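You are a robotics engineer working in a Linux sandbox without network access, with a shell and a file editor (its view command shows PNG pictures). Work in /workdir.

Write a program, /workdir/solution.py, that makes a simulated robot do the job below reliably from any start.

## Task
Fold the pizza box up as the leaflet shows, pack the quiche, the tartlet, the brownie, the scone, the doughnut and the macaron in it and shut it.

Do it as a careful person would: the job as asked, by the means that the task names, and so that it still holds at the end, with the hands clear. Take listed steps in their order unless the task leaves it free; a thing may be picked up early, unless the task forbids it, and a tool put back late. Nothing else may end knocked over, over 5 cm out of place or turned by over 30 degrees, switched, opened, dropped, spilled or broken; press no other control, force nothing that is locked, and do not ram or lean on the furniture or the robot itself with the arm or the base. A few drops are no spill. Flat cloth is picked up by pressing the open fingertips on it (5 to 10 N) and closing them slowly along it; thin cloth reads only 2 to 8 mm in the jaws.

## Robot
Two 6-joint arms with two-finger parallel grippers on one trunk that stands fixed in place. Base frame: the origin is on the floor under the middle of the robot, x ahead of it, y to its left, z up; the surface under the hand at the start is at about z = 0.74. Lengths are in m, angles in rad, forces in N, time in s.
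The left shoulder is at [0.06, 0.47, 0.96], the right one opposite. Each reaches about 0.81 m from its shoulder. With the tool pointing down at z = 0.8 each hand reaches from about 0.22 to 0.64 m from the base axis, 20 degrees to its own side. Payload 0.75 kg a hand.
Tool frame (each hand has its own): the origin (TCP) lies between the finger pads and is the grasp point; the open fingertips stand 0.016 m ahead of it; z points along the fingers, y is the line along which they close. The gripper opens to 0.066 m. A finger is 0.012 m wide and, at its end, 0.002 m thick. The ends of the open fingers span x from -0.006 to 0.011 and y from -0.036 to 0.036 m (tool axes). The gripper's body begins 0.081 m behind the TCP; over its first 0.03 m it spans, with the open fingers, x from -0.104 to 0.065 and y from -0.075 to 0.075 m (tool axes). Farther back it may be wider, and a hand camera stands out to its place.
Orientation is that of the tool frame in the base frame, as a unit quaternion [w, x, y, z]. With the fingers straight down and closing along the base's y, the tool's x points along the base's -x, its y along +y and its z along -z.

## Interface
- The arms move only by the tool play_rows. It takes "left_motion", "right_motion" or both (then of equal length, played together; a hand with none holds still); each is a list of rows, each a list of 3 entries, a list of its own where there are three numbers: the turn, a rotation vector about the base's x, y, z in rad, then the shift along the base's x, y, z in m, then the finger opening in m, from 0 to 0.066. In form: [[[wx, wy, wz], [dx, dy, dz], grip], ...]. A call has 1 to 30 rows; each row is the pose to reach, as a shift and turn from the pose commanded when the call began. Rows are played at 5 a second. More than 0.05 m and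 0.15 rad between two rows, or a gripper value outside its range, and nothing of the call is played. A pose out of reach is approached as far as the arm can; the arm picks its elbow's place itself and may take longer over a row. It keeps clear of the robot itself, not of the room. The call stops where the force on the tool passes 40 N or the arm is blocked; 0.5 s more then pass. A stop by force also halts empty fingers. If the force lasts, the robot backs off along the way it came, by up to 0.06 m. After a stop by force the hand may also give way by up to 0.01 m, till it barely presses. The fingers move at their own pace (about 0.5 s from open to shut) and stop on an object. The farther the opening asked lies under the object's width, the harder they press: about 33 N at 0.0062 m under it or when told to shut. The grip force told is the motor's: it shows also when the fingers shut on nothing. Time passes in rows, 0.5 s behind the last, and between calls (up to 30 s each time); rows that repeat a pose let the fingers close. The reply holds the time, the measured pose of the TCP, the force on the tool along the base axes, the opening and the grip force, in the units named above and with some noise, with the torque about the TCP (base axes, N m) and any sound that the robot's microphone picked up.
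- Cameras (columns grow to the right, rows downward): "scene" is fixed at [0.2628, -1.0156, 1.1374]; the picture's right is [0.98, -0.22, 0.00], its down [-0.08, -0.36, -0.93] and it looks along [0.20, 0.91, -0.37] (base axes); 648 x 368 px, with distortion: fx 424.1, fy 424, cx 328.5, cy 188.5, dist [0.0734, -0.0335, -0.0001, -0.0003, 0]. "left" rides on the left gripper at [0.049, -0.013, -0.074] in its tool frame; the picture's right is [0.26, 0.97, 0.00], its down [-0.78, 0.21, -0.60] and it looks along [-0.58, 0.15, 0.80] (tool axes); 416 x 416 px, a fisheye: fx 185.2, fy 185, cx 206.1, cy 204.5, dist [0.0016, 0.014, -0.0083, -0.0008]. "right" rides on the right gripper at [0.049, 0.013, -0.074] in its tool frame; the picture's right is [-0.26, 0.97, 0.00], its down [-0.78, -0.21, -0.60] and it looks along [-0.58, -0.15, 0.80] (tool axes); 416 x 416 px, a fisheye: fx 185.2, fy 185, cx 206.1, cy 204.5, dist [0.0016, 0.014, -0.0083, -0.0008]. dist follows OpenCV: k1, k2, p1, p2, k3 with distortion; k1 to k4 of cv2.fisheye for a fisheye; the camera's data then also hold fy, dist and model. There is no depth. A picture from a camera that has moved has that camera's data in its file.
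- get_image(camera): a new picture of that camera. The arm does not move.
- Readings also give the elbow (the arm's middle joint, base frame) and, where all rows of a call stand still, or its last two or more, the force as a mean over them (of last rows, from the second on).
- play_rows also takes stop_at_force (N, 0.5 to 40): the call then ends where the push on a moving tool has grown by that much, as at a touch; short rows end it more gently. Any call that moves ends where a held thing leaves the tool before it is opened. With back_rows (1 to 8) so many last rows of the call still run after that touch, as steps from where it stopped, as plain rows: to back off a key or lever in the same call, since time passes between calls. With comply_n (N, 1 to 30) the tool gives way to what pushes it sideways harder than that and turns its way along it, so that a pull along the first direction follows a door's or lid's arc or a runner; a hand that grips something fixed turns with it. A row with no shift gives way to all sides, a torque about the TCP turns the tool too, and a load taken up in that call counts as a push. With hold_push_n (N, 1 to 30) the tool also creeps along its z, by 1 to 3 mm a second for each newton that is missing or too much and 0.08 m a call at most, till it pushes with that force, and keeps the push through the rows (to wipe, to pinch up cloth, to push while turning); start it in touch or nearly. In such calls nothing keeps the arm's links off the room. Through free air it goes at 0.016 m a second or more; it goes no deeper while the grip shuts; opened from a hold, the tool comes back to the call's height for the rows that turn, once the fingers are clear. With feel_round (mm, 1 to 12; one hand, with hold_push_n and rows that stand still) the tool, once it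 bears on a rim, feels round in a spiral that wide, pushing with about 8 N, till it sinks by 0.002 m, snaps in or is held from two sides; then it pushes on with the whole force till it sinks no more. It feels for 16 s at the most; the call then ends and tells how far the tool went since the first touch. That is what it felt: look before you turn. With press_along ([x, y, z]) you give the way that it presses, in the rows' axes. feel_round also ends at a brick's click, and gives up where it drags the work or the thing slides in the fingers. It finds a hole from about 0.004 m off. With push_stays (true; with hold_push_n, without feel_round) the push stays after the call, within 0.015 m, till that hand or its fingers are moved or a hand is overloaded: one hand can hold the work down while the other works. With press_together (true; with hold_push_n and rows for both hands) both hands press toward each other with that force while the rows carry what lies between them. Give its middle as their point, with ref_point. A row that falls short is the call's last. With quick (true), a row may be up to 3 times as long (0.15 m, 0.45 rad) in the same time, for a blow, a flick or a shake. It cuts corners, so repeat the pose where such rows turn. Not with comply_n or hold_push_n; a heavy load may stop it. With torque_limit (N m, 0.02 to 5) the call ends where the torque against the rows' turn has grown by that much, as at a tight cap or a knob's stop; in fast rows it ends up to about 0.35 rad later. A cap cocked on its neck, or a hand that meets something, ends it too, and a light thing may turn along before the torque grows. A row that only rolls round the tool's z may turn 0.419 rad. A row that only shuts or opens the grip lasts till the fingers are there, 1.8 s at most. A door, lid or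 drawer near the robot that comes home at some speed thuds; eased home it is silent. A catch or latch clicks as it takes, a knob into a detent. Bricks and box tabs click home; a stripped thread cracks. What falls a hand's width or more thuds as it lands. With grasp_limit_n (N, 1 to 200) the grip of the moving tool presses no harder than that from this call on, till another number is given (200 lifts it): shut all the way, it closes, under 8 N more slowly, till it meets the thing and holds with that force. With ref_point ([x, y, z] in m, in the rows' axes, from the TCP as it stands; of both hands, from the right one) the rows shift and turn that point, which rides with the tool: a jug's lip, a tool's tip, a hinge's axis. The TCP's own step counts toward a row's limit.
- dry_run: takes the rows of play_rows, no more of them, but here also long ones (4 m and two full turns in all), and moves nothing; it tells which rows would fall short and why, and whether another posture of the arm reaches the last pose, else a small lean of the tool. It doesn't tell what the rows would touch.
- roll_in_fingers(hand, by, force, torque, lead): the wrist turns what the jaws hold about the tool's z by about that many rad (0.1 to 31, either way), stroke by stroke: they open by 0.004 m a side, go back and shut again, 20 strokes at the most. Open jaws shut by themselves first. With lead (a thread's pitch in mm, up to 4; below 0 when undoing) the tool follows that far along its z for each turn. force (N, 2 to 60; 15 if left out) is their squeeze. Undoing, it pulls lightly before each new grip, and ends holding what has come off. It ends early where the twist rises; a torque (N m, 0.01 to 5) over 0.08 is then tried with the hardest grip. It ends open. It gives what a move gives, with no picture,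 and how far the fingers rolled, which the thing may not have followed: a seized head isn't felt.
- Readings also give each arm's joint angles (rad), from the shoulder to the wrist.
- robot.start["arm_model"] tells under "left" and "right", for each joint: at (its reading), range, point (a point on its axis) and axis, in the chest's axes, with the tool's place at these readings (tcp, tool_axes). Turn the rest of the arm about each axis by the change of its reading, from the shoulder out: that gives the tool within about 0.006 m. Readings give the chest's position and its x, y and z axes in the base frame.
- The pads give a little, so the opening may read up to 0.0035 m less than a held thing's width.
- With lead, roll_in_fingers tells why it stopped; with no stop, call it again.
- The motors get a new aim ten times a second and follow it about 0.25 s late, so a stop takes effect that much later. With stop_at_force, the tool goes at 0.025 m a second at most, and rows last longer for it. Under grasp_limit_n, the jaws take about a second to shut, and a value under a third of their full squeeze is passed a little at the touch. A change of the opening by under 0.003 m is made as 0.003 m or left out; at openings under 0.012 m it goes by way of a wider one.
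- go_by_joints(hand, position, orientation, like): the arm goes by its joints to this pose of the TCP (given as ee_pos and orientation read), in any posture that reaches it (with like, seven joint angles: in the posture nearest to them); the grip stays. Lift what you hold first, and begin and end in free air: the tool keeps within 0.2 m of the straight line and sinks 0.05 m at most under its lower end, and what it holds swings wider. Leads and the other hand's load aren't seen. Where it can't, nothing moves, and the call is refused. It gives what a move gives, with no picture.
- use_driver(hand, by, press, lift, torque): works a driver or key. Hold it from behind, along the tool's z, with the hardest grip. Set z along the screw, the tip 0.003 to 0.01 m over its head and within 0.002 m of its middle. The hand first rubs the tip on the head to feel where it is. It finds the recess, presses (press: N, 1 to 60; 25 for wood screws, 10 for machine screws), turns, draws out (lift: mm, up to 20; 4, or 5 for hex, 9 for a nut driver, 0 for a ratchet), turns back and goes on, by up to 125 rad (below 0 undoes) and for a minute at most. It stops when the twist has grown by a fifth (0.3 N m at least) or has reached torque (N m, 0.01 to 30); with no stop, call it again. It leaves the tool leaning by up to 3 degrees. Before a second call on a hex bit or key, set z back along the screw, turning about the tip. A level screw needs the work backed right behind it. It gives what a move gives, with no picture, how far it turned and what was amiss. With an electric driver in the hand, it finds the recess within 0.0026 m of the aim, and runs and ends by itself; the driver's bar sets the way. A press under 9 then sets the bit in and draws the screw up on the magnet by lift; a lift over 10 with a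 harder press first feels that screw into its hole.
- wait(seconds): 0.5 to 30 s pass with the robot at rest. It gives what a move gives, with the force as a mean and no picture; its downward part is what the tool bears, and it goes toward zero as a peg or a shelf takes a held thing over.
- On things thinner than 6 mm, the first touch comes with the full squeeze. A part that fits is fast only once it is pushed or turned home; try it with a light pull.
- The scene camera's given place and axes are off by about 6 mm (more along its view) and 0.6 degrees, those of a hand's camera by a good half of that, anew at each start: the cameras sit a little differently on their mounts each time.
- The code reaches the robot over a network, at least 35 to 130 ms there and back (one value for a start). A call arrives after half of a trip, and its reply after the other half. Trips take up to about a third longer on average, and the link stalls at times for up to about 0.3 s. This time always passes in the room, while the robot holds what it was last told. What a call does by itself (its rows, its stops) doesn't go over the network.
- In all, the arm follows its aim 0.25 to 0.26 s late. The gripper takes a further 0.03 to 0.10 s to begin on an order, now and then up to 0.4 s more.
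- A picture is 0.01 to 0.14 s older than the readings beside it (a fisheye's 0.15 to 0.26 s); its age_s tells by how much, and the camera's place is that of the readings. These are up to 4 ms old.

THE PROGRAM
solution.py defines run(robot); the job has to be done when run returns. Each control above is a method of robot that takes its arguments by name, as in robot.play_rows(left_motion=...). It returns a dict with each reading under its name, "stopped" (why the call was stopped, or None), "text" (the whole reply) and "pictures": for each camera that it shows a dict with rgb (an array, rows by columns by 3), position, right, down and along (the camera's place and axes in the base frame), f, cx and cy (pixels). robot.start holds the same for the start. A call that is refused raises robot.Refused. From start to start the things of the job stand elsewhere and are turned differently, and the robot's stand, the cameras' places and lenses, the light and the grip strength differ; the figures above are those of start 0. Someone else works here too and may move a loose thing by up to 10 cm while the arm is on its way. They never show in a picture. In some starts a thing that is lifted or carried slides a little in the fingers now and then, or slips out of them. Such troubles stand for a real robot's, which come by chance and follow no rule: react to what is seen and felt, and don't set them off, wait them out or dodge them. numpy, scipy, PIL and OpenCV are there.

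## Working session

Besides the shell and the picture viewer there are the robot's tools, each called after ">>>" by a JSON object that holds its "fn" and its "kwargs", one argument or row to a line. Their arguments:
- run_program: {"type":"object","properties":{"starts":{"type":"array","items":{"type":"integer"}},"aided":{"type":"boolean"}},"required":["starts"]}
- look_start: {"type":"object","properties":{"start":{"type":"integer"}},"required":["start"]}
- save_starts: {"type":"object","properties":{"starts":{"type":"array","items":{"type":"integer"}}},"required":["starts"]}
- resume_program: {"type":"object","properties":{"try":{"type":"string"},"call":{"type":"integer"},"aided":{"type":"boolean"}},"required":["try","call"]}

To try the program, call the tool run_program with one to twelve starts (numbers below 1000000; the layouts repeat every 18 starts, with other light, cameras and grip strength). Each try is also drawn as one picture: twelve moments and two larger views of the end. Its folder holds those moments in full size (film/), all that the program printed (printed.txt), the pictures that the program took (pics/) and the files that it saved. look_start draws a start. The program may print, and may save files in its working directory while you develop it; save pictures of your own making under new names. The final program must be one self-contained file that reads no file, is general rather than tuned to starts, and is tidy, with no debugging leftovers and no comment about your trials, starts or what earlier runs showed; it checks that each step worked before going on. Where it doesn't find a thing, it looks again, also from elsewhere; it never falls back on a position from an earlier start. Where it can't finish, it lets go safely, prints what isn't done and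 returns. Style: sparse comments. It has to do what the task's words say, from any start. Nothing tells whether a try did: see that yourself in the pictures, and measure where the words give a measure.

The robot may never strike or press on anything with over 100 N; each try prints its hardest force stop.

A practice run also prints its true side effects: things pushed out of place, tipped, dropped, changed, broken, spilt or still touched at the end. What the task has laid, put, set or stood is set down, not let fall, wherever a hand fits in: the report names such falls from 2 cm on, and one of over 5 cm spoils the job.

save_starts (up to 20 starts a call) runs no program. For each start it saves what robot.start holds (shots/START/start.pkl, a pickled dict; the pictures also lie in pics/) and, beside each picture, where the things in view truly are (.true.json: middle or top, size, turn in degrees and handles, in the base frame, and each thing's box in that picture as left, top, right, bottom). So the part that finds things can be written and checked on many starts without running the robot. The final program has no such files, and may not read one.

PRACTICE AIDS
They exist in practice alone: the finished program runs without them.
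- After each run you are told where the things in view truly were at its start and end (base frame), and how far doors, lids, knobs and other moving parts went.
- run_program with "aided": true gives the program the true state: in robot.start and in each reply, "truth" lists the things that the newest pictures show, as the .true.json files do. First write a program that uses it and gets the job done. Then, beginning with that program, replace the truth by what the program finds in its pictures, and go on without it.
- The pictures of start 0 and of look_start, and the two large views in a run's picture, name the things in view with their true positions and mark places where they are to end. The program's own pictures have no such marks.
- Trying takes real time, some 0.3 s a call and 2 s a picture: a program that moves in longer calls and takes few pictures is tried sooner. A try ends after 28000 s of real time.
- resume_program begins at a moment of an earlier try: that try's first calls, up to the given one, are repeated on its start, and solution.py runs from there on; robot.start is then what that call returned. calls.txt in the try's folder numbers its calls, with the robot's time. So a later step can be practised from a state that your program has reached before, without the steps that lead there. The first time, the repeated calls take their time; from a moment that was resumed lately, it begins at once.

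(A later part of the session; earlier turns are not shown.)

```bash
cd /workdir; ls; ls src; cat mk.py; cat src/base.py; cat src/model.py
```

```text
__pycache__
an1.py
an10.py
an11.py
an12.py
an2.py
an3.py
an4.py
an5.py
an6.py
an7.py
an8.py
an9.py
core.py
dv.py
fit0.pkl
fit0.py
fit1.pkl
fit1.py
geo.py
kin.py
lay.py
lib.py
map1.py
mk.py
pics
runs
shots
solution.py
src
start0
t1.py
t10.py
t11.py
t12.py
t13.py
t2.py
t3.py
t4.py
t5.py
t6.py
t7.py
t8.py
t9.py
v
arm.py
arm_v1.py
arm_v2.py
base.py
dev.py
devlog.py
e10.py
e11.py
e12.py
e13.py
e14.py
e15.py
e16.py
e17.py
e18.py
e19.py
e20.py
e21.py
e22.py
e23.py
e24.py
e25.py
e26.py
e27.py
e28.py
e29.py
e30.py
e31.py
e32.py
exp1.py
exp2.py
exp3.py
exp4.py
exp5.py
exp6.py
exp7.py
exp8.py
exp9.py
f1.py
f2.py
f3.py
f4.py
f5.py
f6.py
food.py
model.py
track.py
track_v1.py
#!/usr/bin/env python3
import sys,glob,pickle,base64,py_compile
args=sys.argv[1:]; res=None
if '-r' in args:
    i=args.index('-r'); run,call=args[i+1],int(args[i+2]); del args[i:i+3]
    d=glob.glob(f'/workdir/runs/{run}*')[0]
    first,st=pickle.load(open(d+'/states.pkl','rb'))
    res=base64.b64encode(pickle.dumps((call,st[call]))).decode(); print(d)
src=''.join(open(f'/workdir/src/{n}.py').read() for n in ['base','model','track','arm','devlog','dev']+args)
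open('/workdir/solution.py','w').write(src+f'\n\nRESUME = {res!r}\n')
py_compile.compile('/workdir/solution.py',doraise=True)
import re
from functools import partial
from itertools import product

import numpy as np
import cv2
from scipy.spatial.transform import Rotation as Rot

HANDS = ('left', 'right')
SIGN = {'left': -1.0, 'right': 1.0}
SHOULDER = {'left': np.array([0.06, 0.47, 0.96]), 'right': np.array([0.06, -0.47, 0.96])}
UPPER, BEND, FORE, HAND = 0.3059, np.arctan2(0.06, 0.3), 0.3, 0.1997
Q_LOW = np.array([-3.05, -1.81, 0.04, -3.05, -1.83, -3.05])
Q_HIGH = np.array([3.05, 1.22, 3.10, 3.05, 2.19, 3.05])
EX, EY, EZ = np.eye(3)


def vec(*a):
    return np.array(a, float)


def unit(v):
    v = np.asarray(v, float)
    return v / np.linalg.norm(v)


def rotv(w):
    return Rot.from_rotvec(w).as_matrix()


def logr(R):
    return Rot.from_matrix(R).as_rotvec()


def rx(a):
    c, s = np.cos(a), np.sin(a)
    return np.array([[1, 0, 0], [0, c, -s], [0, s, c]])


def ry(a):
    c, s = np.cos(a), np.sin(a)
    return np.array([[c, 0, s], [0, 1, 0], [-s, 0, c]])


def rz(a):
    c, s = np.cos(a), np.sin(a)
    return np.array([[c, -s, 0], [s, c, 0], [0, 0, 1]])


def frame(R=np.eye(3), p=(0, 0, 0)):
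    T = np.eye(4)
    T[:3, :3], T[:3, 3] = R, p
    return T


def inv(T):
    return frame(T[:3, :3].T, -T[:3, :3].T @ T[:3, 3])


def apply(T, P):
    return np.asarray(P, float) @ T[:3, :3].T + T[:3, 3]


def wrap(a):
    return (a + np.pi) % (2 * np.pi) - np.pi


def blend(A, B, t):
    return frame(rotv(t * logr(B[:3, :3] @ A[:3, :3].T)) @ A[:3, :3], A[:3, 3] + t * (B[:3, 3] - A[:3, 3]))


def chain(hand, q):
    """Tool pose, and a point on and the direction of each joint's axis."""
    s = SIGN[hand]
    R0 = rz(s * q[0])
    p0 = SHOULDER[hand]
    p2 = p0 + R0 @ ry(q[1] + BEND) @ EZ * UPPER
    R2 = R0 @ ry(q[1] + q[2] - np.pi / 2)
    p4 = p2 + R2[:, 0] * FORE
    R3 = R2 @ rx(s * q[3])
    R4 = R3 @ ry(q[4])
    T = frame(R4 @ rx(s * q[5]) @ ry(np.pi / 2), p4 + R4[:, 0] * HAND)
    axes = np.array([s * EZ, R0[:, 1], R0[:, 1], s * R2[:, 0], R3[:, 1], s * R4[:, 0]])
    return T, np.array([p0, p0, p2, p4, p4, p4]), axes


def fk(hand, q):
    return chain(hand, q)[0]


def jacobian(hand, q, point=None):
    T, P, A = chain(hand, q)
    return np.vstack([np.cross(A, (T[:3, 3] if point is None else point) - P).T, A.T])


def stretch(hand, T):
    return np.linalg.norm(T[:3, 3] - HAND * T[:3, 2] - SHOULDER[hand])


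def ik(hand, T, near=None):
    s = SIGN[hand]
    w = T[:3, 3] - HAND * T[:3, 2] - SHOULDER[hand]
    d = min(np.linalg.norm(w), UPPER + FORE - 1e-4)
    yaw = np.arctan2(w[1], w[0])
    lean = np.arctan2(np.hypot(w[0], w[1]), w[2])
    q1 = lean - np.arccos((UPPER**2 + d * d - FORE**2) / (2 * UPPER * d)) - BEND
    q2 = np.pi - np.arccos((UPPER**2 + FORE**2 - d * d) / (2 * UPPER * FORE)) + BEND
    M = (rz(yaw) @ ry(q1 + q2 - np.pi / 2)).T @ T[:3, :3] @ ry(-np.pi / 2)
    a, b, c = np.arctan2(M[1, 0], -M[2, 0]), np.arccos(np.clip(M[0, 0], -1, 1)), np.arctan2(M[0, 1], M[0, 2])
    if near is not None and abs(s * a - near[3]) > abs(s * wrap(a + np.pi) - near[3]):
        a, b, c = wrap(a + np.pi), -b, wrap(c + np.pi)
    q = np.array([s * yaw, q1, q2, s * a, b, s * c])
    if near is not None:
        q[5] = near[5] + wrap(q[5] - near[5])
    return q


def rays(cam, uv):
    """Unit rays of pixels, in the camera's axes."""
    x = (np.asarray(uv, float).reshape(-1, 2) - [cam['cx'], cam['cy']]) / [cam['f'], cam['fy']]
    k = cam['dist']
    if cam['model'] == 'fisheye':
        td = np.linalg.norm(x, axis=1)
        t = td.copy()
        for _ in range(8):
            t = td / (1 + k[0] * t**2 + k[1] * t**4 + k[2] * t**6 + k[3] * t**8)
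        return np.c_[x * (np.sin(t) / np.maximum(td, 1e-9))[:, None], np.cos(t)]
    p = cv2.undistortPoints(x[:, None], np.eye(3), np.array(k, float))[:, 0]
    d = np.c_[p, np.ones(len(p))]
    return d / np.linalg.norm(d, axis=1)[:, None]


def pixels(cam, q):
    """Pixels of points given in the camera's axes."""
    k = cam['dist']
    if cam['model'] == 'fisheye':
        r = np.hypot(q[:, 0], q[:, 1])
        t = np.minimum(np.arctan2(r, q[:, 2]), 1.45)
        td = t * (1 + k[0] * t**2 + k[1] * t**4 + k[2] * t**6 + k[3] * t**8)
        x = q[:, :2] * (td / np.maximum(r, 1e-12))[:, None]
    else:
        x = q[:, :2] / np.maximum(q[:, 2:], 1e-3)
        r2 = np.minimum((x**2).sum(1), 1.5)
        a, b = x[:, 0], x[:, 1]
        s = 1 + k[0] * r2 + k[1] * r2**2 + k[4] * r2**3
        x = np.c_[a * s + 2 * k[2] * a * b + k[3] * (r2 + 2 * a * a), b * s + k[2] * (r2 + 2 * b * b) + 2 * k[3] * a * b]
    return x * [cam['f'], cam['fy']] + [cam['cx'], cam['cy']]


def camera_frame(cam):
    M = np.array([cam['right'], cam['down'], cam['along']], float).T
    return frame(Rot.from_matrix(M).as_matrix(), cam['position'])


def tool_frame(reply, hand):
    w, x, y, z = reply[hand + '_orientation']
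    return frame(Rot.from_quat([x, y, z, w]).as_matrix(), reply[hand + '_ee_pos'])


def joints(reply, hand):
    return np.delete(np.array(reply[hand + '_joint angles'], float), 2)


def aim(along, camera_side):
    """Tool axes from the way the fingers point and the side that the camera is on."""
    z = unit(along)
    x = unit(camera_side - z * np.dot(camera_side, z))
    return np.array([x, np.cross(z, x), z]).T


# The box's own frame: x toward its left side, y toward its front, z up from the middle of the card.
TABLE, CARD = 0.74, 0.003


def make_panels():
    def mirrored(points):
        return points + [(-x, y) for x, y in points[::-1]]

    panels = {'base': (None, (0, 0), (1, 0), mirrored([(.0965, -.1015), (.0965, .1015)]))}
    for name, parent, at, way, half in [
            ('front', 'base', .1015, 1, [(.098, .1015), (.098, .1515)]),
            ('top', 'front', .1515, 1, [(.094, .1515), (.094, .1585)]),
            ('inner', 'top', .1585, 1, [(.0935, .1585), (.091, .2058)]),
            ('back', 'base', -.1015, -1, [(.097, -.1515), (.097, -.1015)]),
            ('lid', 'back', -.1515, -1, [(.092, -.345), (.092, -.1515)]),
            ('flap', 'lid', -.345, -1, [(.075, -.3866), (.0874, -.345)])]:
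        panels[name] = (parent, (0, at), (0, way), mirrored(half))
    for s, tag in ((1, '+'), (-1, '-')):
        for name, parent, at, way, shape in [
                ('side', 'base', (.0965, 0), (1, 0), [(.0965, -.098), (.1461, -.098), (.1461, .098), (.0965, .098)]),
                ('front ear', 'side' + tag, (.12, .098), (0, 1),
                 [(.0998, .098), (.1461, .098), (.1461, .1325), (.1349, .1575), (.0998, .1575)]),
                ('back ear', 'side' + tag, (.12, -.098), (0, -1),
                 [(.0995, -.1551), (.1344, -.1551), (.1443, -.1351), (.1443, -.098), (.0995, -.098)]),
                ('wing', 'lid', (.092, -.25), (1, 0),
                 [(.092, -.3384), (.1338, -.3217), (.1338, -.2024), (.1162, -.172), (.1, -.1587), (.092, -.155)])]:
            panels[name + tag] = (parent, (s * at[0], at[1]), (s * way[0], way[1]), [(s * x, y) for x, y in shape[::s]])
    return panels


PANELS = make_panels()
NAMES = list(PANELS)
HINGES = NAMES[1:]
CUT, HOLE, FOLD = range(3)


def lineage(name):
    return [] if name == 'base' else lineage(PANELS[name][0]) + [name]


def make_marks():
    """Points along every edge and crease: panel, kind, hinge, place, outward direction."""
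    marks = []

    def add(name, kind, hinge, a, b):
        a, b = vec(*a, 0), vec(*b, 0)
        n = max(1, int(np.linalg.norm(b - a) / 0.005))
        for t in (np.arange(n) + 0.5) / n:
            marks.append((NAMES.index(name), kind, hinge, a + t * (b - a), np.cross(unit(b - a), EZ)))

    for name, (_, _, _, shape) in PANELS.items():
        near = [n for n in HINGES if n == name or PANELS[n][0] == name]
        for a, b in zip(shape, shape[1:] + shape[:1]):
            on = [n for n in near if all(abs(np.dot(np.subtract(p, PANELS[n][1]), PANELS[n][2])) < 1e-4 for p in (a, b))]
            if on:
                add(name, FOLD, NAMES.index(on[0]), a, b)
            elif name == 'inner' and a[1] == b[1]:
                for x0, x1, y in ((.091, .073, .2058), (.068, .038, .2087), (.033, -.033, .2058),
                                  (-.038, -.068, .2087), (-.073, -.091, .2058)):
                    add(name, CUT, 0, (x0, y), (x1, y))
            else:
                add(name, CUT, 0, a, b)
    for x0, x1 in ((.035, .0715), (-.0715, -.035)):
        slot = [(x0, .092), (x0, .0973), (x1, .0973), (x1, .092)]
        for a, b in zip(slot, slot[1:] + slot[:1]):
            add('base', HOLE, 0, a, b)
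    return [np.array(column) for column in zip(*marks)]


MARK_PANEL, MARK_KIND, MARK_HINGE, MARK_AT, MARK_OUT = make_marks()
MOVED_BY = np.array([[h in lineage(n) for h in HINGES] for n in NAMES])


def panel_frames(box, angles):
    """For each panel, the transform from its place in the flat blank to its place in the room."""
    frames = {'base': box}
    for name in HINGES:
        parent, at, way, _ = PANELS[name]
        R = rotv(np.cross(vec(*way, 0), EZ) * angles[name])
        frames[name] = frames[parent] @ frame(R, vec(*at, 0) - R @ vec(*at, 0))
    return frames


def first_hit(frames, eye, directions, skip=None):
    """Distance along each ray to the nearest panel."""
    best = np.full(len(directions), np.inf)
    for k, name in enumerate(NAMES):
        R = frames[name][:3, :3]
        o, d = (eye - frames[name][:3, 3]) @ R, directions @ R
        t = -o[2] / np.where(np.abs(d[:, 2]) < 1e-9, 1e-9, d[:, 2])
        inside = (t > 0) & (beyond(o[:2] + d[:, :2] * t[:, None], PANELS[name][3]) < 0)
        if skip is not None:
            inside &= skip != k
        best[inside] = np.minimum(best, t)[inside]
    return best


def beyond(points, shape):
    """How far points lie outside a convex outline."""
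    shape = np.array(shape)
    out = (np.roll(shape, -1, 0) - shape) @ [[0, -1], [1, 0]]
    out = out / np.linalg.norm(out, axis=1)[:, None]
    return (points[:, :2] @ out.T - (shape * out).sum(1)).max(1)
```

```bash
cd /workdir; cat src/track.py; cat src/food.py
```

```text
MOUNT = {h: frame(Rot.from_matrix([[-s * .2556, -.7758, -.5768], [.9667, -s * .205, -s * .1528],
                                   [0, -.5967, .8024]]).as_matrix(), (.0488, s * .0128, -.0732))
         for h, s in SIGN.items()}
OPEN, TIP = 0.066, vec(0.0034, 0, 0.016)
PLAY = vec(5, 2, 4, 5, 5, 7) * 1e-3
LOCAL = vec(4, 3, 5, 8, 8, 8) * 1e-3
CELL = 0.004
GROUND = np.stack(np.meshgrid(np.arange(0.1, 0.85, CELL), np.arange(-0.8, 0.6, CELL)), -1)
UNMARKED = [NAMES.index(n) for n in ('front', 'top', 'inner')]


def sample(image, uv, order=1):
    uv = uv.astype(np.float32)
    flat = uv.reshape(len(uv), -1, 2)
    return cv2.remap(image, flat[..., 0], flat[..., 1], order).reshape(uv.shape[:-1] + image.shape[2:])


def peak(values, steps):
    j = values[:, 1:-1].argmax(1) + 1
    i = np.arange(len(j))
    a, b, c = values[i, j - 1], values[i, j], values[i, j + 1]
    shift = np.clip(0.5 * (a - c) / np.minimum(a - 2 * b + c, -1e-6), -1, 1)
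    return steps[j] + shift * (steps[1] - steps[0]), np.where((b >= a) & (b >= c), b, 0)


def lay(view, C, image, grid, z):
    """An image laid on a level plane, and which of its cells are in sight."""
    points = np.c_[grid.reshape(-1, 2), np.full(grid[..., 0].size, z)]
    uv = view.project(C, points).reshape(grid.shape)
    ahead = (points - C[:3, 3]) @ C[:3, 2] > 0.3 * np.linalg.norm(points - C[:3, 3], axis=1)
    return sample(image, uv), view.clear(uv) & ahead.reshape(grid.shape[:2])


def brownness(view, C, z):
    chroma, seen = lay(view, C, view.chroma, GROUND, z)
    return (np.clip((chroma - 0.09) / 0.05, -1, 1) * seen).astype(np.float32)


def match(clues, turns, near, span):
    """The place and turn at which outlines fit maps of the table best."""
    best, n = (-np.inf,), 125
    for turn in turns:
        score = np.where(np.abs(GROUND - near).max(2) > span, -np.inf, 0)
        for evidence, outline in clues:
            inside = np.zeros((2 * n + 1, 2 * n + 1), np.float32)
            for shape in outline(turn):
                cv2.fillConvexPoly(inside, np.round(shape / CELL + n).astype(np.int32), 1)
            kernel = 2 * inside - 0.7 * cv2.erode(inside, np.ones((9, 9))) - cv2.dilate(inside, np.ones((9, 9)))
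            score = score + cv2.filter2D(evidence, -1, kernel, borderType=cv2.BORDER_CONSTANT)
        best = max(best, (score.max(), *GROUND.reshape(-1, 2)[score.argmax()], turn))
    return best[1:]


class View:
    """A picture, with the arm's readings that go with it."""

    def __init__(self, cam, hand, q=None, way=None, read=None):
        self.cam, self.hand, self.q, self.way, self.read = cam, hand, q, way, read
        rgb = cam['rgb'].astype(np.float32)
        self.rgb = rgb
        bright = rgb.mean(2)
        grey = (bright > 0.5 * np.percentile(bright, 90)) & (rgb.max(2) < 250)
        grey &= np.abs(np.log((rgb[..., 0] + 1) / (rgb[..., 2] + 1))) < 0.27
        grey &= np.abs(np.log((2 * rgb[..., 1] + 1) / (rgb[..., 0] + rgb[..., 2] + 1))) < 0.08
        white = np.median(rgb[grey] / bright[grey, None], 0) if grey.sum() > 300 else np.ones(3)
        self.rgb = rgb = cv2.GaussianBlur(rgb / white.astype(np.float32), (0, 0), 0.7)
        self.brown = rgb[..., 0] - rgb[..., 2]
        self.bright = rgb.mean(2)
        self.chroma = self.brown / (rgb[..., 0] + rgb[..., 2] + 12)
        self.robot = np.zeros(self.bright.shape, np.uint8)

    def mask(self, C, spheres, mount=None, width=None):
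        """Mark the pixels that the robot itself takes up."""
        h, w = self.robot.shape
        y, x = np.indices((h, w))
        sight = rays(self.cam, np.c_[x[2::4, 2::4].ravel(), y[2::4, 2::4].ravel()]) @ C[:3, :3].T
        to = spheres[:, :3] - C[:3, 3]
        hit = (sight @ to.T > np.sqrt(((to**2).sum(1) - (spheres[:, 3] + 0.008)**2).clip(1e-6))).any(1)
        self.robot = cv2.resize(hit.reshape(x[2::4, 2::4].shape).astype(np.uint8), (w, h), interpolation=cv2.INTER_NEAREST)
        if mount is not None:
            for s in (-1, 1):
                points = [(x0 + dx * t, s * (width / 2 + dy), .016 - t) for t in np.linspace(0, .06, 7)
                          for x0, dx in ((.0083, .2), (-.0015, -.35)) for dy in (-.09 * t * (dx < 0), .002 + .45 * t)]
                cv2.fillConvexPoly(self.robot, cv2.convexHull(self.project(mount, np.array(points)).round().astype(np.int32)), 1)
            self.robot[(y > 0.62 * h) & (self.bright < 105) & (self.chroma < 0.075)] = 1
            self.robot = cv2.dilate(self.robot, np.ones((9, 9)))
            self.robot[np.hypot(x - self.cam['cx'], y - self.cam['cy']) > 195] = 1
        self.robot[[0, -1]] = self.robot[:, [0, -1]] = 1
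        return self

    def clear(self, uv):
        h, w = self.robot.shape
        inside = (uv > 0).all(-1) & (uv[..., 0] < w - 1) & (uv[..., 1] < h - 1)
        return inside & (sample(self.robot, uv, 0) == 0)

    def project(self, C, points):
        return pixels(self.cam, (points - C[:3, 3]) @ C[:3, :3])

    def normals(self, C, points, along, out):
        """Pixels, the edges' outward normals in the picture, and pixels per metre of a shift."""
        uv = self.project(C, points)
        J = np.stack([(self.project(C, points + e * 1e-4) - uv) / 1e-4 for e in np.eye(3)], 2)
        t = np.einsum('nij,nj->ni', J, along)
        n = np.c_[-t[:, 1], t[:, 0]] / (np.linalg.norm(t, axis=1)[:, None] + 1e-9)
        grad = np.einsum('ni,nij->nj', n, J)
        flip = np.where((grad * out).sum(1) < 0, -1, 1)[:, None]
        return uv, n * flip, grad * flip, t

    def profile(self, image, uv, n, t, steps):
        spread = t[:, None, None] * vec(-0.0016, 0, 0.0016)[:, None]
        return sample(image, uv[:, None, None] + steps[:, None, None] * n[:, None, None] + spread).mean(2)


class World:
    """Kalman filter over the box's pose, its creases, and the errors of both arms and their cameras."""

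    def __init__(self):
        sizes = [('box', vec(.1, .1, .5)), ('angles', np.full(len(HINGES), 1e-3)), ('scene', vec(.008, .008, .008, .005, .005, .008))]
        for h in HANDS:
            sizes += [(h + 'offset', vec(.03, .012, .02, .05, .05, .05)), (h + 'local', LOCAL), (h + 'play', PLAY / 2),
                      (h + 'mount', vec(.004, .004, .004, .003, .003, .003))]
        ends = np.cumsum([len(s) for _, s in sizes])
        self.at = {name: np.arange(e - len(s), e) for (name, s), e in zip(sizes, ends)}
        self.x = np.zeros(ends[-1])
        self.P = np.diag(np.concatenate([s for _, s in sizes])**2)
        self.anchor = {h: np.zeros(6) for h in HANDS}
        for h in HANDS:
            self.x[self.at[h + 'play']] = PLAY

    def get(self, name):
        return self.x[self.at[name]]

    @property
    def box(self):
        x, y, yaw = self.get('box')
        return frame(rz(yaw), (x, y, TABLE + CARD / 2))

    @property
    def angles(self):
        return dict(zip(HINGES, self.get('angles')))

    def frames(self, **changed):
        return panel_frames(self.box, {**self.angles, **changed})

    def forget(self, index, value, spread):
        self.x[index] = value
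        self.P[index, :] = self.P[:, index] = 0
        self.P[index, index] = np.square(spread)

    def set_angle(self, name, value, spread=0.15):
        self.forget(self.at['angles'][HINGES.index(name)], value, spread)

    def loosen(self, shift=0.003, turn=0.015):
        i = self.at['box']
        self.P[i, i] += vec(shift, shift, turn)**2

    def memory(self, hand, q):
        return np.exp(-np.linalg.norm((q - self.anchor[hand]) * [1, 1, 1, .5, .5, .3]) / 0.7)

    def error(self, hand, q, way):
        """True joint angles less those read."""
        return self.get(hand + 'offset') + self.get(hand + 'local') * self.memory(hand, q) - self.get(hand + 'play') * way

    def tool(self, hand, q, way, read):
        return fk(hand, q + self.error(hand, q, way)) @ inv(fk(hand, q)) @ read

    def arrive(self, hand, q):
        a, i = self.memory(hand, q), self.at[hand + 'local']
        self.x[i] *= a
        self.P[i, :] *= a
        self.P[:, i] *= a
        self.P[i, i] += (1 - a * a) * LOCAL**2 + 0.0007**2
        self.anchor[hand] = q

    def mount(self, hand):
        m = self.get(hand + 'mount')
        return MOUNT[hand] @ frame(rotv(m[:3]), m[3:])

    def camera(self, view):
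        if view.hand == 'scene':
            m = self.get('scene')
            return camera_frame(view.cam) @ frame(rotv(m[:3]), m[3:])
        return self.tool(view.hand, view.q, view.way, view.read) @ self.mount(view.hand)

    def arm_rows(self, H, hand, q, way, points, grad):
        """How a measurement grad . point changes with the joint errors, for points that ride on the hand."""
        _, on, axes = chain(hand, q + self.error(hand, q, way))
        lever = np.stack([(np.cross(a, points - p) * grad).sum(1) for p, a in zip(on, axes)], 1)
        H[:, self.at[hand + 'offset']] = H[:, self.at[hand + 'local']] = lever
        H[:, self.at[hand + 'play']] = -lever * way

    def camera_rows(self, view, C, points, grad):
        H = np.zeros((len(points), len(self.x)))
        if view.hand != 'scene':
            self.arm_rows(H, view.hand, view.q, view.way, points, -grad)
        i = self.at['scene' if view.hand == 'scene' else view.hand + 'mount']
        H[:, i] = -np.c_[np.cross(points - C[:3, 3], grad) @ C[:3, :3], grad @ C[:3, :3]]
        return H

    def update(self, measure, rounds):
        """Iterated robust update; measure(k) gives residuals, their rows and their spread."""
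        x0, info = self.x.copy(), np.linalg.inv(self.P)
        for k in range(rounds):
            r, H, sigma, scale = measure(k)
            step = np.zeros(len(x0))
            for _ in range(4):
                w = 1 / sigma**2 / (1 + ((r - H @ step) / scale)**2)
                A = info + H.T @ (H * w[:, None])
                step = np.linalg.solve(A, H.T @ (w * r) - info @ (self.x - x0))
            self.x = self.x + step
        self.P = np.linalg.inv(A)

    def marks(self, view, frames, faint=False):
        """The outlines and creases that this picture should show."""
        C = self.camera(view)
        eye = C[:3, 3]
        panel, kind, hinge = np.tile([MARK_PANEL, MARK_KIND, MARK_HINGE], 2)
        T = np.array([frames[n] for n in NAMES])[panel]
        side = np.repeat([1, -1], len(MARK_AT))
        face, out = T[:, :3, 2] * side[:, None], np.einsum('nij,nj->ni', T[:, :3, :3], np.tile(MARK_OUT, (2, 1)))
        points = np.einsum('nij,nj->ni', T[:, :3, :3], np.tile(MARK_AT, (2, 1))) + T[:, :3, 3] + face * CARD / 2
        far = np.linalg.norm(points - eye, axis=1)
        sight = (points - eye) / far[:, None]
        shows, rim = -(sight * face).sum(1), -(sight * out).sum(1)
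        lying = (points[:, 2] < TABLE + 2 * CARD) & (np.abs(face[:, 2]) > 0.99)
        bend = np.array([0] + [np.arccos(min(1, frames[h][:3, 2] @ frames[PANELS[h][0]][:3, 2])) for h in HINGES])[hinge]
        crease = (kind == FOLD) & (bend < 0.1) & (panel == hinge) & (side > 0) & ~np.isin(hinge, UNMARKED)
        ok = np.where(lying | crease, shows > 0.12, (shows > 0) != (rim > 0)) & (sight @ C[:3, 2] > 0.3)
        ok &= (kind != FOLD) | crease | (bend > 0.5) & ((side < 0) | lying)
        panel, kind, face, out, points, far, sight, rim, lying, crease = [
            a[ok] for a in (panel, kind, face, out, points, far, sight, rim, lying, crease)]
        uv, n, grad, t = view.normals(C, points, np.cross(face, out), out + face * ~(lying | crease)[:, None])
        ok = view.clear(uv) & (first_hit(frames, eye, sight, panel) > far - 0.005) & (np.linalg.norm(t, axis=1) > 60)
        free = np.isinf(first_hit(frames, eye, rays(view.cam, uv + 2.5 * n) @ C[:3, :3].T, panel))
        ok &= (kind == HOLE) | crease | free | (kind == CUT) & (faint | lying & (rim > 0.4))
        return C, [a[ok] for a in (panel, points, uv, n, grad, t, crease, free)]

    def edges(self, view, frames, reach):
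        C, (panel, points, uv, n, grad, t, crease, _) = self.marks(view, frames)
        if len(uv) < 3:
            return np.zeros(0), np.zeros((0, len(self.x))), np.zeros(0, bool), panel, crease
        H = self.camera_rows(view, C, points, grad)
        H[:, self.at['box']] = np.c_[grad[:, :2], np.cross(points - self.box[:3, 3], grad)[:, 2]]
        for k, name in enumerate(HINGES):
            _, at, way, _ = PANELS[name]
            axis = frames[name][:3, :3] @ np.cross(vec(*way, 0), EZ)
            H[:, self.at['angles'][k]] = MOVED_BY[panel, k] * (np.cross(axis, points - apply(frames[name], vec(*at, 0))) * grad).sum(1)
        radius = np.clip(2 + 2.5 * np.sqrt(((H @ self.P) * H).sum(1)), 2.5, reach)
        steps = np.arange(-np.ceil(radius.max()) - 4.5, np.ceil(radius.max()) + 4.6, 0.5)
        brown = view.profile(view.brown, uv, n, t, steps)
        bright = view.profile(view.bright, uv, n, t, steps)
        drop = (brown[:, 7:-9] - brown[:, 9:-7]) / (0.5 * brown[:, 4:-12].clip(0) + 25)
        dip = (0.5 * (bright[:, :-16] + bright[:, 16:]) + np.minimum(bright[:, :-16], bright[:, 16:])) / 1.5
        dip = (dip * 0.75 - bright[:, 8:-8]) / (bright[:, 8:-8] + 20) * 4
        steps = steps[8:-8]
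        strength = np.where(crease[:, None], dip, drop) * (1 - 0.4 * (steps / radius[:, None])**2)
        r, best = peak(np.where(np.abs(steps) <= radius[:, None] + 0.5, strength, 0), steps)
        found = (best > 0.09) & view.clear(uv + r[:, None] * n) & ~(crease & (radius > 6))
        self.debug = (uv, n, r, found)  #dev
        return r, H, found, panel, crease

    def see(self, view, reach=20, unsure=()):
        """Refine everything from a picture, leaving out the panels that hang on the creases `unsure`."""
        reaches = [reach]
        while reaches[-1] > 3:
            reaches.append(max(3, reaches[-1] * 0.6))
        reaches.append(3)
        steady = ~MOVED_BY[:, [HINGES.index(n) for n in unsure]].any(1)

        def measure(k):
            r, H, found, panel, crease = self.edges(view, self.frames(), reaches[k])
            found &= steady[panel]
            return r[found], H[found], np.where(crease[found], 1.8, 1.2), max(0.6, reaches[k] / 5)

        self.update(measure, len(reaches))

    def agreement(self, view):
        """The share of the expected edges that lie where they should."""
        r, _, found, _, crease = self.edges(view, self.frames(), 3)
        return (found & ~crease & (np.abs(r) < 1.5)).sum() / ((~crease).sum() + 8)

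    def search(self, view, guesses):
        """Try the creases `guesses` (name: angle, spread) at all likely angles and keep the best."""
        names = list(guesses)
        mean, spread = np.array(list(guesses.values())).T
        ways = list(np.eye(len(names)))
        ways += [ways[i] - ways[j] for j, n in enumerate(names) for i, m in enumerate(names) if PANELS[n][0] == m]
        scores = {}

        def rate(angles):
            key = tuple(np.round(angles, 3))
            if key not in scores:
                scores[key] = self.likeness(view, self.frames(**dict(zip(names, angles)))) - 0.5 * (((angles - mean) / spread)**2).sum()
            return scores[key]

        best = mean
        for way in ways * min(2, len(names)):
            trials = [best + way * k * 0.06 for k in range(-30, 31)]
            best = max((a for a in trials if (a > -0.05).all() and (np.abs(a - mean) <= 3 * spread).all()), key=rate, default=best)
        for name, angle, s in zip(names, best, spread):
            self.set_angle(name, angle, min(s, 0.05))

    def fit(self, view, guesses, span=0.0):
        """Fit the box to a picture; with `span`, it may seem that far from its place."""
        for name, (angle, _) in guesses.items():
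            self.set_angle(name, angle, 0.01)
        if span:
            self.pull(view, self.locate([view], span))
        if guesses:
            spread = self.P.copy()
            self.see(view, unsure=guesses)
            self.P = spread
            self.search(view, guesses)
        self.see(view, 7 if guesses else 20)
        return self.agreement(view)

    def pull(self, view, seems):
        """Share out between the box and the camera that the box seems to be at `seems`."""
        local = vec((.1, .1, 0), (-.1, .1, 0), (.1, -.2, 0), (-.1, -.2, 0)).repeat(2, 0)
        grad, spread = np.tile(np.eye(3)[:2], (4, 1)), self.P.copy()
        seen = apply(inv(self.camera(view)) @ frame(rz(seems[2]), (*seems[:2], TABLE)), local)

        def measure(_):
            C, points = self.camera(view), apply(self.box, local)
            H = self.camera_rows(view, C, points, grad)
            H[:, self.at['box']] = np.c_[grad[:, :2], np.cross(points - self.box[:3, 3], grad)[:, 2]]
            return ((apply(C, seen) - points) * grad).sum(1), H, 0.006, 1.0

        self.update(measure, 2)
        self.P = spread

    def locate(self, views, span):
        """Find the box roughly from its brown outline, within `span` of where it was."""
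        x, y, yaw = self.get('box')

        def outline(eye, turn):
            frames = panel_frames(frame(rz(turn), self.box[:3, 3]), self.angles)
            corners = [apply(frames[n], np.c_[PANELS[n][3], np.zeros(len(PANELS[n][3]))]) for n in NAMES]
            return [eye[:2] + (c - eye)[:, :2] * ((eye[2] - TABLE) / (eye[2] - c[:, 2:]).clip(0.05)) - (x, y) for c in corners]

        clues = [(brownness(v, self.camera(v), TABLE), partial(outline, self.camera(v)[:3, 3])) for v in views]
        turns = yaw + np.arange(-span, span + 1e-6, 0.01) * 4
        return match(clues, turns, (x, y), span)

    def likeness(self, view, frames, slack=1.5):
        """How well the picture bears out the edges that it would show with the panels so."""
        _, (_, _, uv, n, _, t, crease, free) = self.marks(view, frames, True)
        if len(uv) < 3:
            return 0.0
        steps = np.arange(-slack - 1, slack + 1.1, 0.5)
        brown, bright = [view.profile(image, uv, n, t, steps) for image in (view.brown, view.bright)]
        drop = ((brown[:, :-4] - brown[:, 4:]) / (0.5 * brown[:, :-4].clip(0) + 25)).max(1)
        step = np.abs(np.log((bright[:, :-4] + 15) / (bright[:, 4:] + 15))).max(1)
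        score = np.where(free, np.clip(drop / 0.3, 0, 1) - 0.5, 0.7 * (np.clip(step / 0.2, 0, 1) - 0.5))
        return (score * np.minimum(1, np.linalg.norm(t, axis=1) * 0.005 / 3))[~crease].sum()

    def see_fingers(self, view, width):
        """Find where the camera sits on its hand from the outline of the fingertips."""
        points, along, out = [], [], []
        for s in (-1, 1):
            a, b = vec(.0083, s * width / 2, .016), vec(-.0015, s * width / 2, .016)
            points += [a + (b - a) * t for t in (.2, .35, .5, .65, .8)]
            along, out = along + [EX] * 5, out + [EZ] * 5
            for t in np.linspace(.002, .026, 7):
                d, e = vec(.2046, s * .4148, -1), vec(-.35, s * .0945, -1)
                points += [a + d * t + vec(0, s * .0021, 0), b + e * t]
                along, out = along + [d, e], out + [EX, -EX]
        points, along, out = np.array(points), np.array(along), np.array(out)
        i = self.at[view.hand + 'mount']
        level = np.log(view.bright + 20)
        C = self.mount(view.hand)
        uv, n, grad, t = view.normals(C, points, along, out)
        grid = np.arange(-2.8, 2.81, 0.2)
        shifts = np.stack(np.meshgrid(grid, grid, grid[::2]), -1).reshape(-1, 3) * np.sqrt(np.diag(self.P)[i[3:]])
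        at = uv + (-shifts @ (grad @ C[:3, :3]).T)[..., None] * n
        score = np.clip(sample(level, at + 1.5 * n) - sample(level, at - 1.5 * n), -0.1, 0.35).mean(1)
        if score.max() < 0.2:
            return False
        start = shifts[score.argmax()]

        def measure(k):
            C = self.mount(view.hand)
            uv, n, grad, t = view.normals(C, points, along, out)
            H = np.zeros((len(points), len(self.x)))
            H[:, i] = -np.c_[np.cross(points - C[:3, 3], grad) @ C[:3, :3], grad @ C[:3, :3]]
            guess = H[:, i[3:]] @ start * (k == 0)
            steps = np.arange(-3.5, 3.6, 0.5)
            v = view.profile(view.bright, uv + guess[:, None] * n, n, t * 0.5, steps)
            r, best = peak(v[:, 2:] - v[:, :-2], steps[1:-1])
            return (r + guess)[best > 10], H[best > 10], 1.0, 3.0 if k == 0 else 0.7

        self.update(measure, 4)
        return True


BOARD = np.array([(.08, -.125), (.08, .125), (-.08, .125), (-.08, -.125)])
BOARD_TOP = TABLE + 0.01
# Colours as (log red/green, log green/blue).
COLOURS = {'grey': (0, 0), 'wood': (.19, .28), 'yellow': (.25, .76), 'orange': (.45, .62), 'dark': (.39, .18),
           'pink': (.42, -.17), 'green': (-.22, .55)}
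# Radius, height, the colours of the middle and those of the rim.
PASTRIES = {'quiche': (.025, .019, 'yellow', 'yellow orange'), 'tartlet': (.025, .019, 'dark', 'yellow orange'),
            'brownie': (.023, .021, 'dark', 'dark'), 'scone': (.023, .026, 'orange', 'orange yellow'),
            'doughnut': (.026, .022, 'pink dark', 'pink'), 'macaron': (.022, .022, 'green', 'green')}


def find_board(world, views):
    """The board's pose, from the wood that is not the blank."""
    blank = np.zeros(GROUND.shape[:2], np.uint8)
    for _, _, _, shape in PANELS.values():
        corners = apply(world.box, np.c_[shape, np.zeros(len(shape))])[:, :2]
        cv2.fillConvexPoly(blank, np.round((corners - GROUND[0, 0]) / CELL).astype(np.int32), 1)
    free = cv2.dilate(blank, np.ones((5, 5))) == 0
    clues = [(brownness(v, world.camera(v), BOARD_TOP) * free, lambda turn: [BOARD @ rz(turn)[:2, :2].T]) for v in views]
    x, y, turn = match(clues, np.arange(0, np.pi, 0.04), (0.52, 0.22), 0.2)
    return frame(rz(turn), (x, y, BOARD_TOP))


def find_pastry(view, C, name, near, span, floor):
    """How sure, where and how turned a pastry is seen, standing at the height `floor`; None if it isn't seen."""
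    radius, height, middle, rim = PASTRIES[name]
    cell = 0.0015
    steps = np.arange(-span - 0.04, span + 0.04, cell)
    grid = np.stack(np.meshgrid(steps, steps), -1) + near
    rgb, seen = lay(view, C, view.rgb, grid, floor + 0.8 * height)
    hue = -np.diff(np.log(rgb + 6), axis=2)
    nearest = np.argmin([np.linalg.norm((hue - c) * (1.4, 1), axis=2) for c in COLOURS.values()], 0)
    x, y = np.meshgrid(*[np.arange(-27, 28) * cell] * 2)
    r = np.hypot(x, y) / radius

    def coloured(names):
        return np.isin(nearest, [list(COLOURS).index(n) for n in names.split()]) & seen

    def share(where, kernel):
        return cv2.filter2D(where.astype(np.float32), -1, kernel / kernel.sum(), borderType=cv2.BORDER_CONSTANT).clip(0)

    whole = coloured(middle + ' ' + rim)
    score = np.sqrt((1.5 * share(coloured(middle), r < 0.55)).clip(0, 1) * share(coloured(rim), (r > 0.6) & (r < 0.95)))
    score -= 0.7 * share(whole, (r > 1.25) & (r < 1.6))
    k = np.unravel_index(score.argmax(), score.shape)
    if score[k] < 0.58:
        return None
    body = np.where(seen, whole, 0.5)
    best = (-np.inf,)
    for turn in np.arange(0, np.pi, 0.06) if name == 'brownie' else [0.0]:
        a, b = x * np.cos(turn) + y * np.sin(turn), y * np.cos(turn) - x * np.sin(turn)
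        size = np.maximum(np.abs(a) / 0.023, np.abs(b) / 0.02) if name == 'brownie' else r
        fits = cv2.GaussianBlur(share(body, size < 1) - 0.6 * share(body, (size > 1) & (size < 1.3)), (0, 0), 1.2)
        fits[np.linalg.norm(grid - grid[k], axis=2) > 0.012] = -1
        best = max(best, (fits.max(), *grid.reshape(-1, 2)[fits.argmax()], turn))
    return score[k], vec(*best[1:3], floor), best[3]
```

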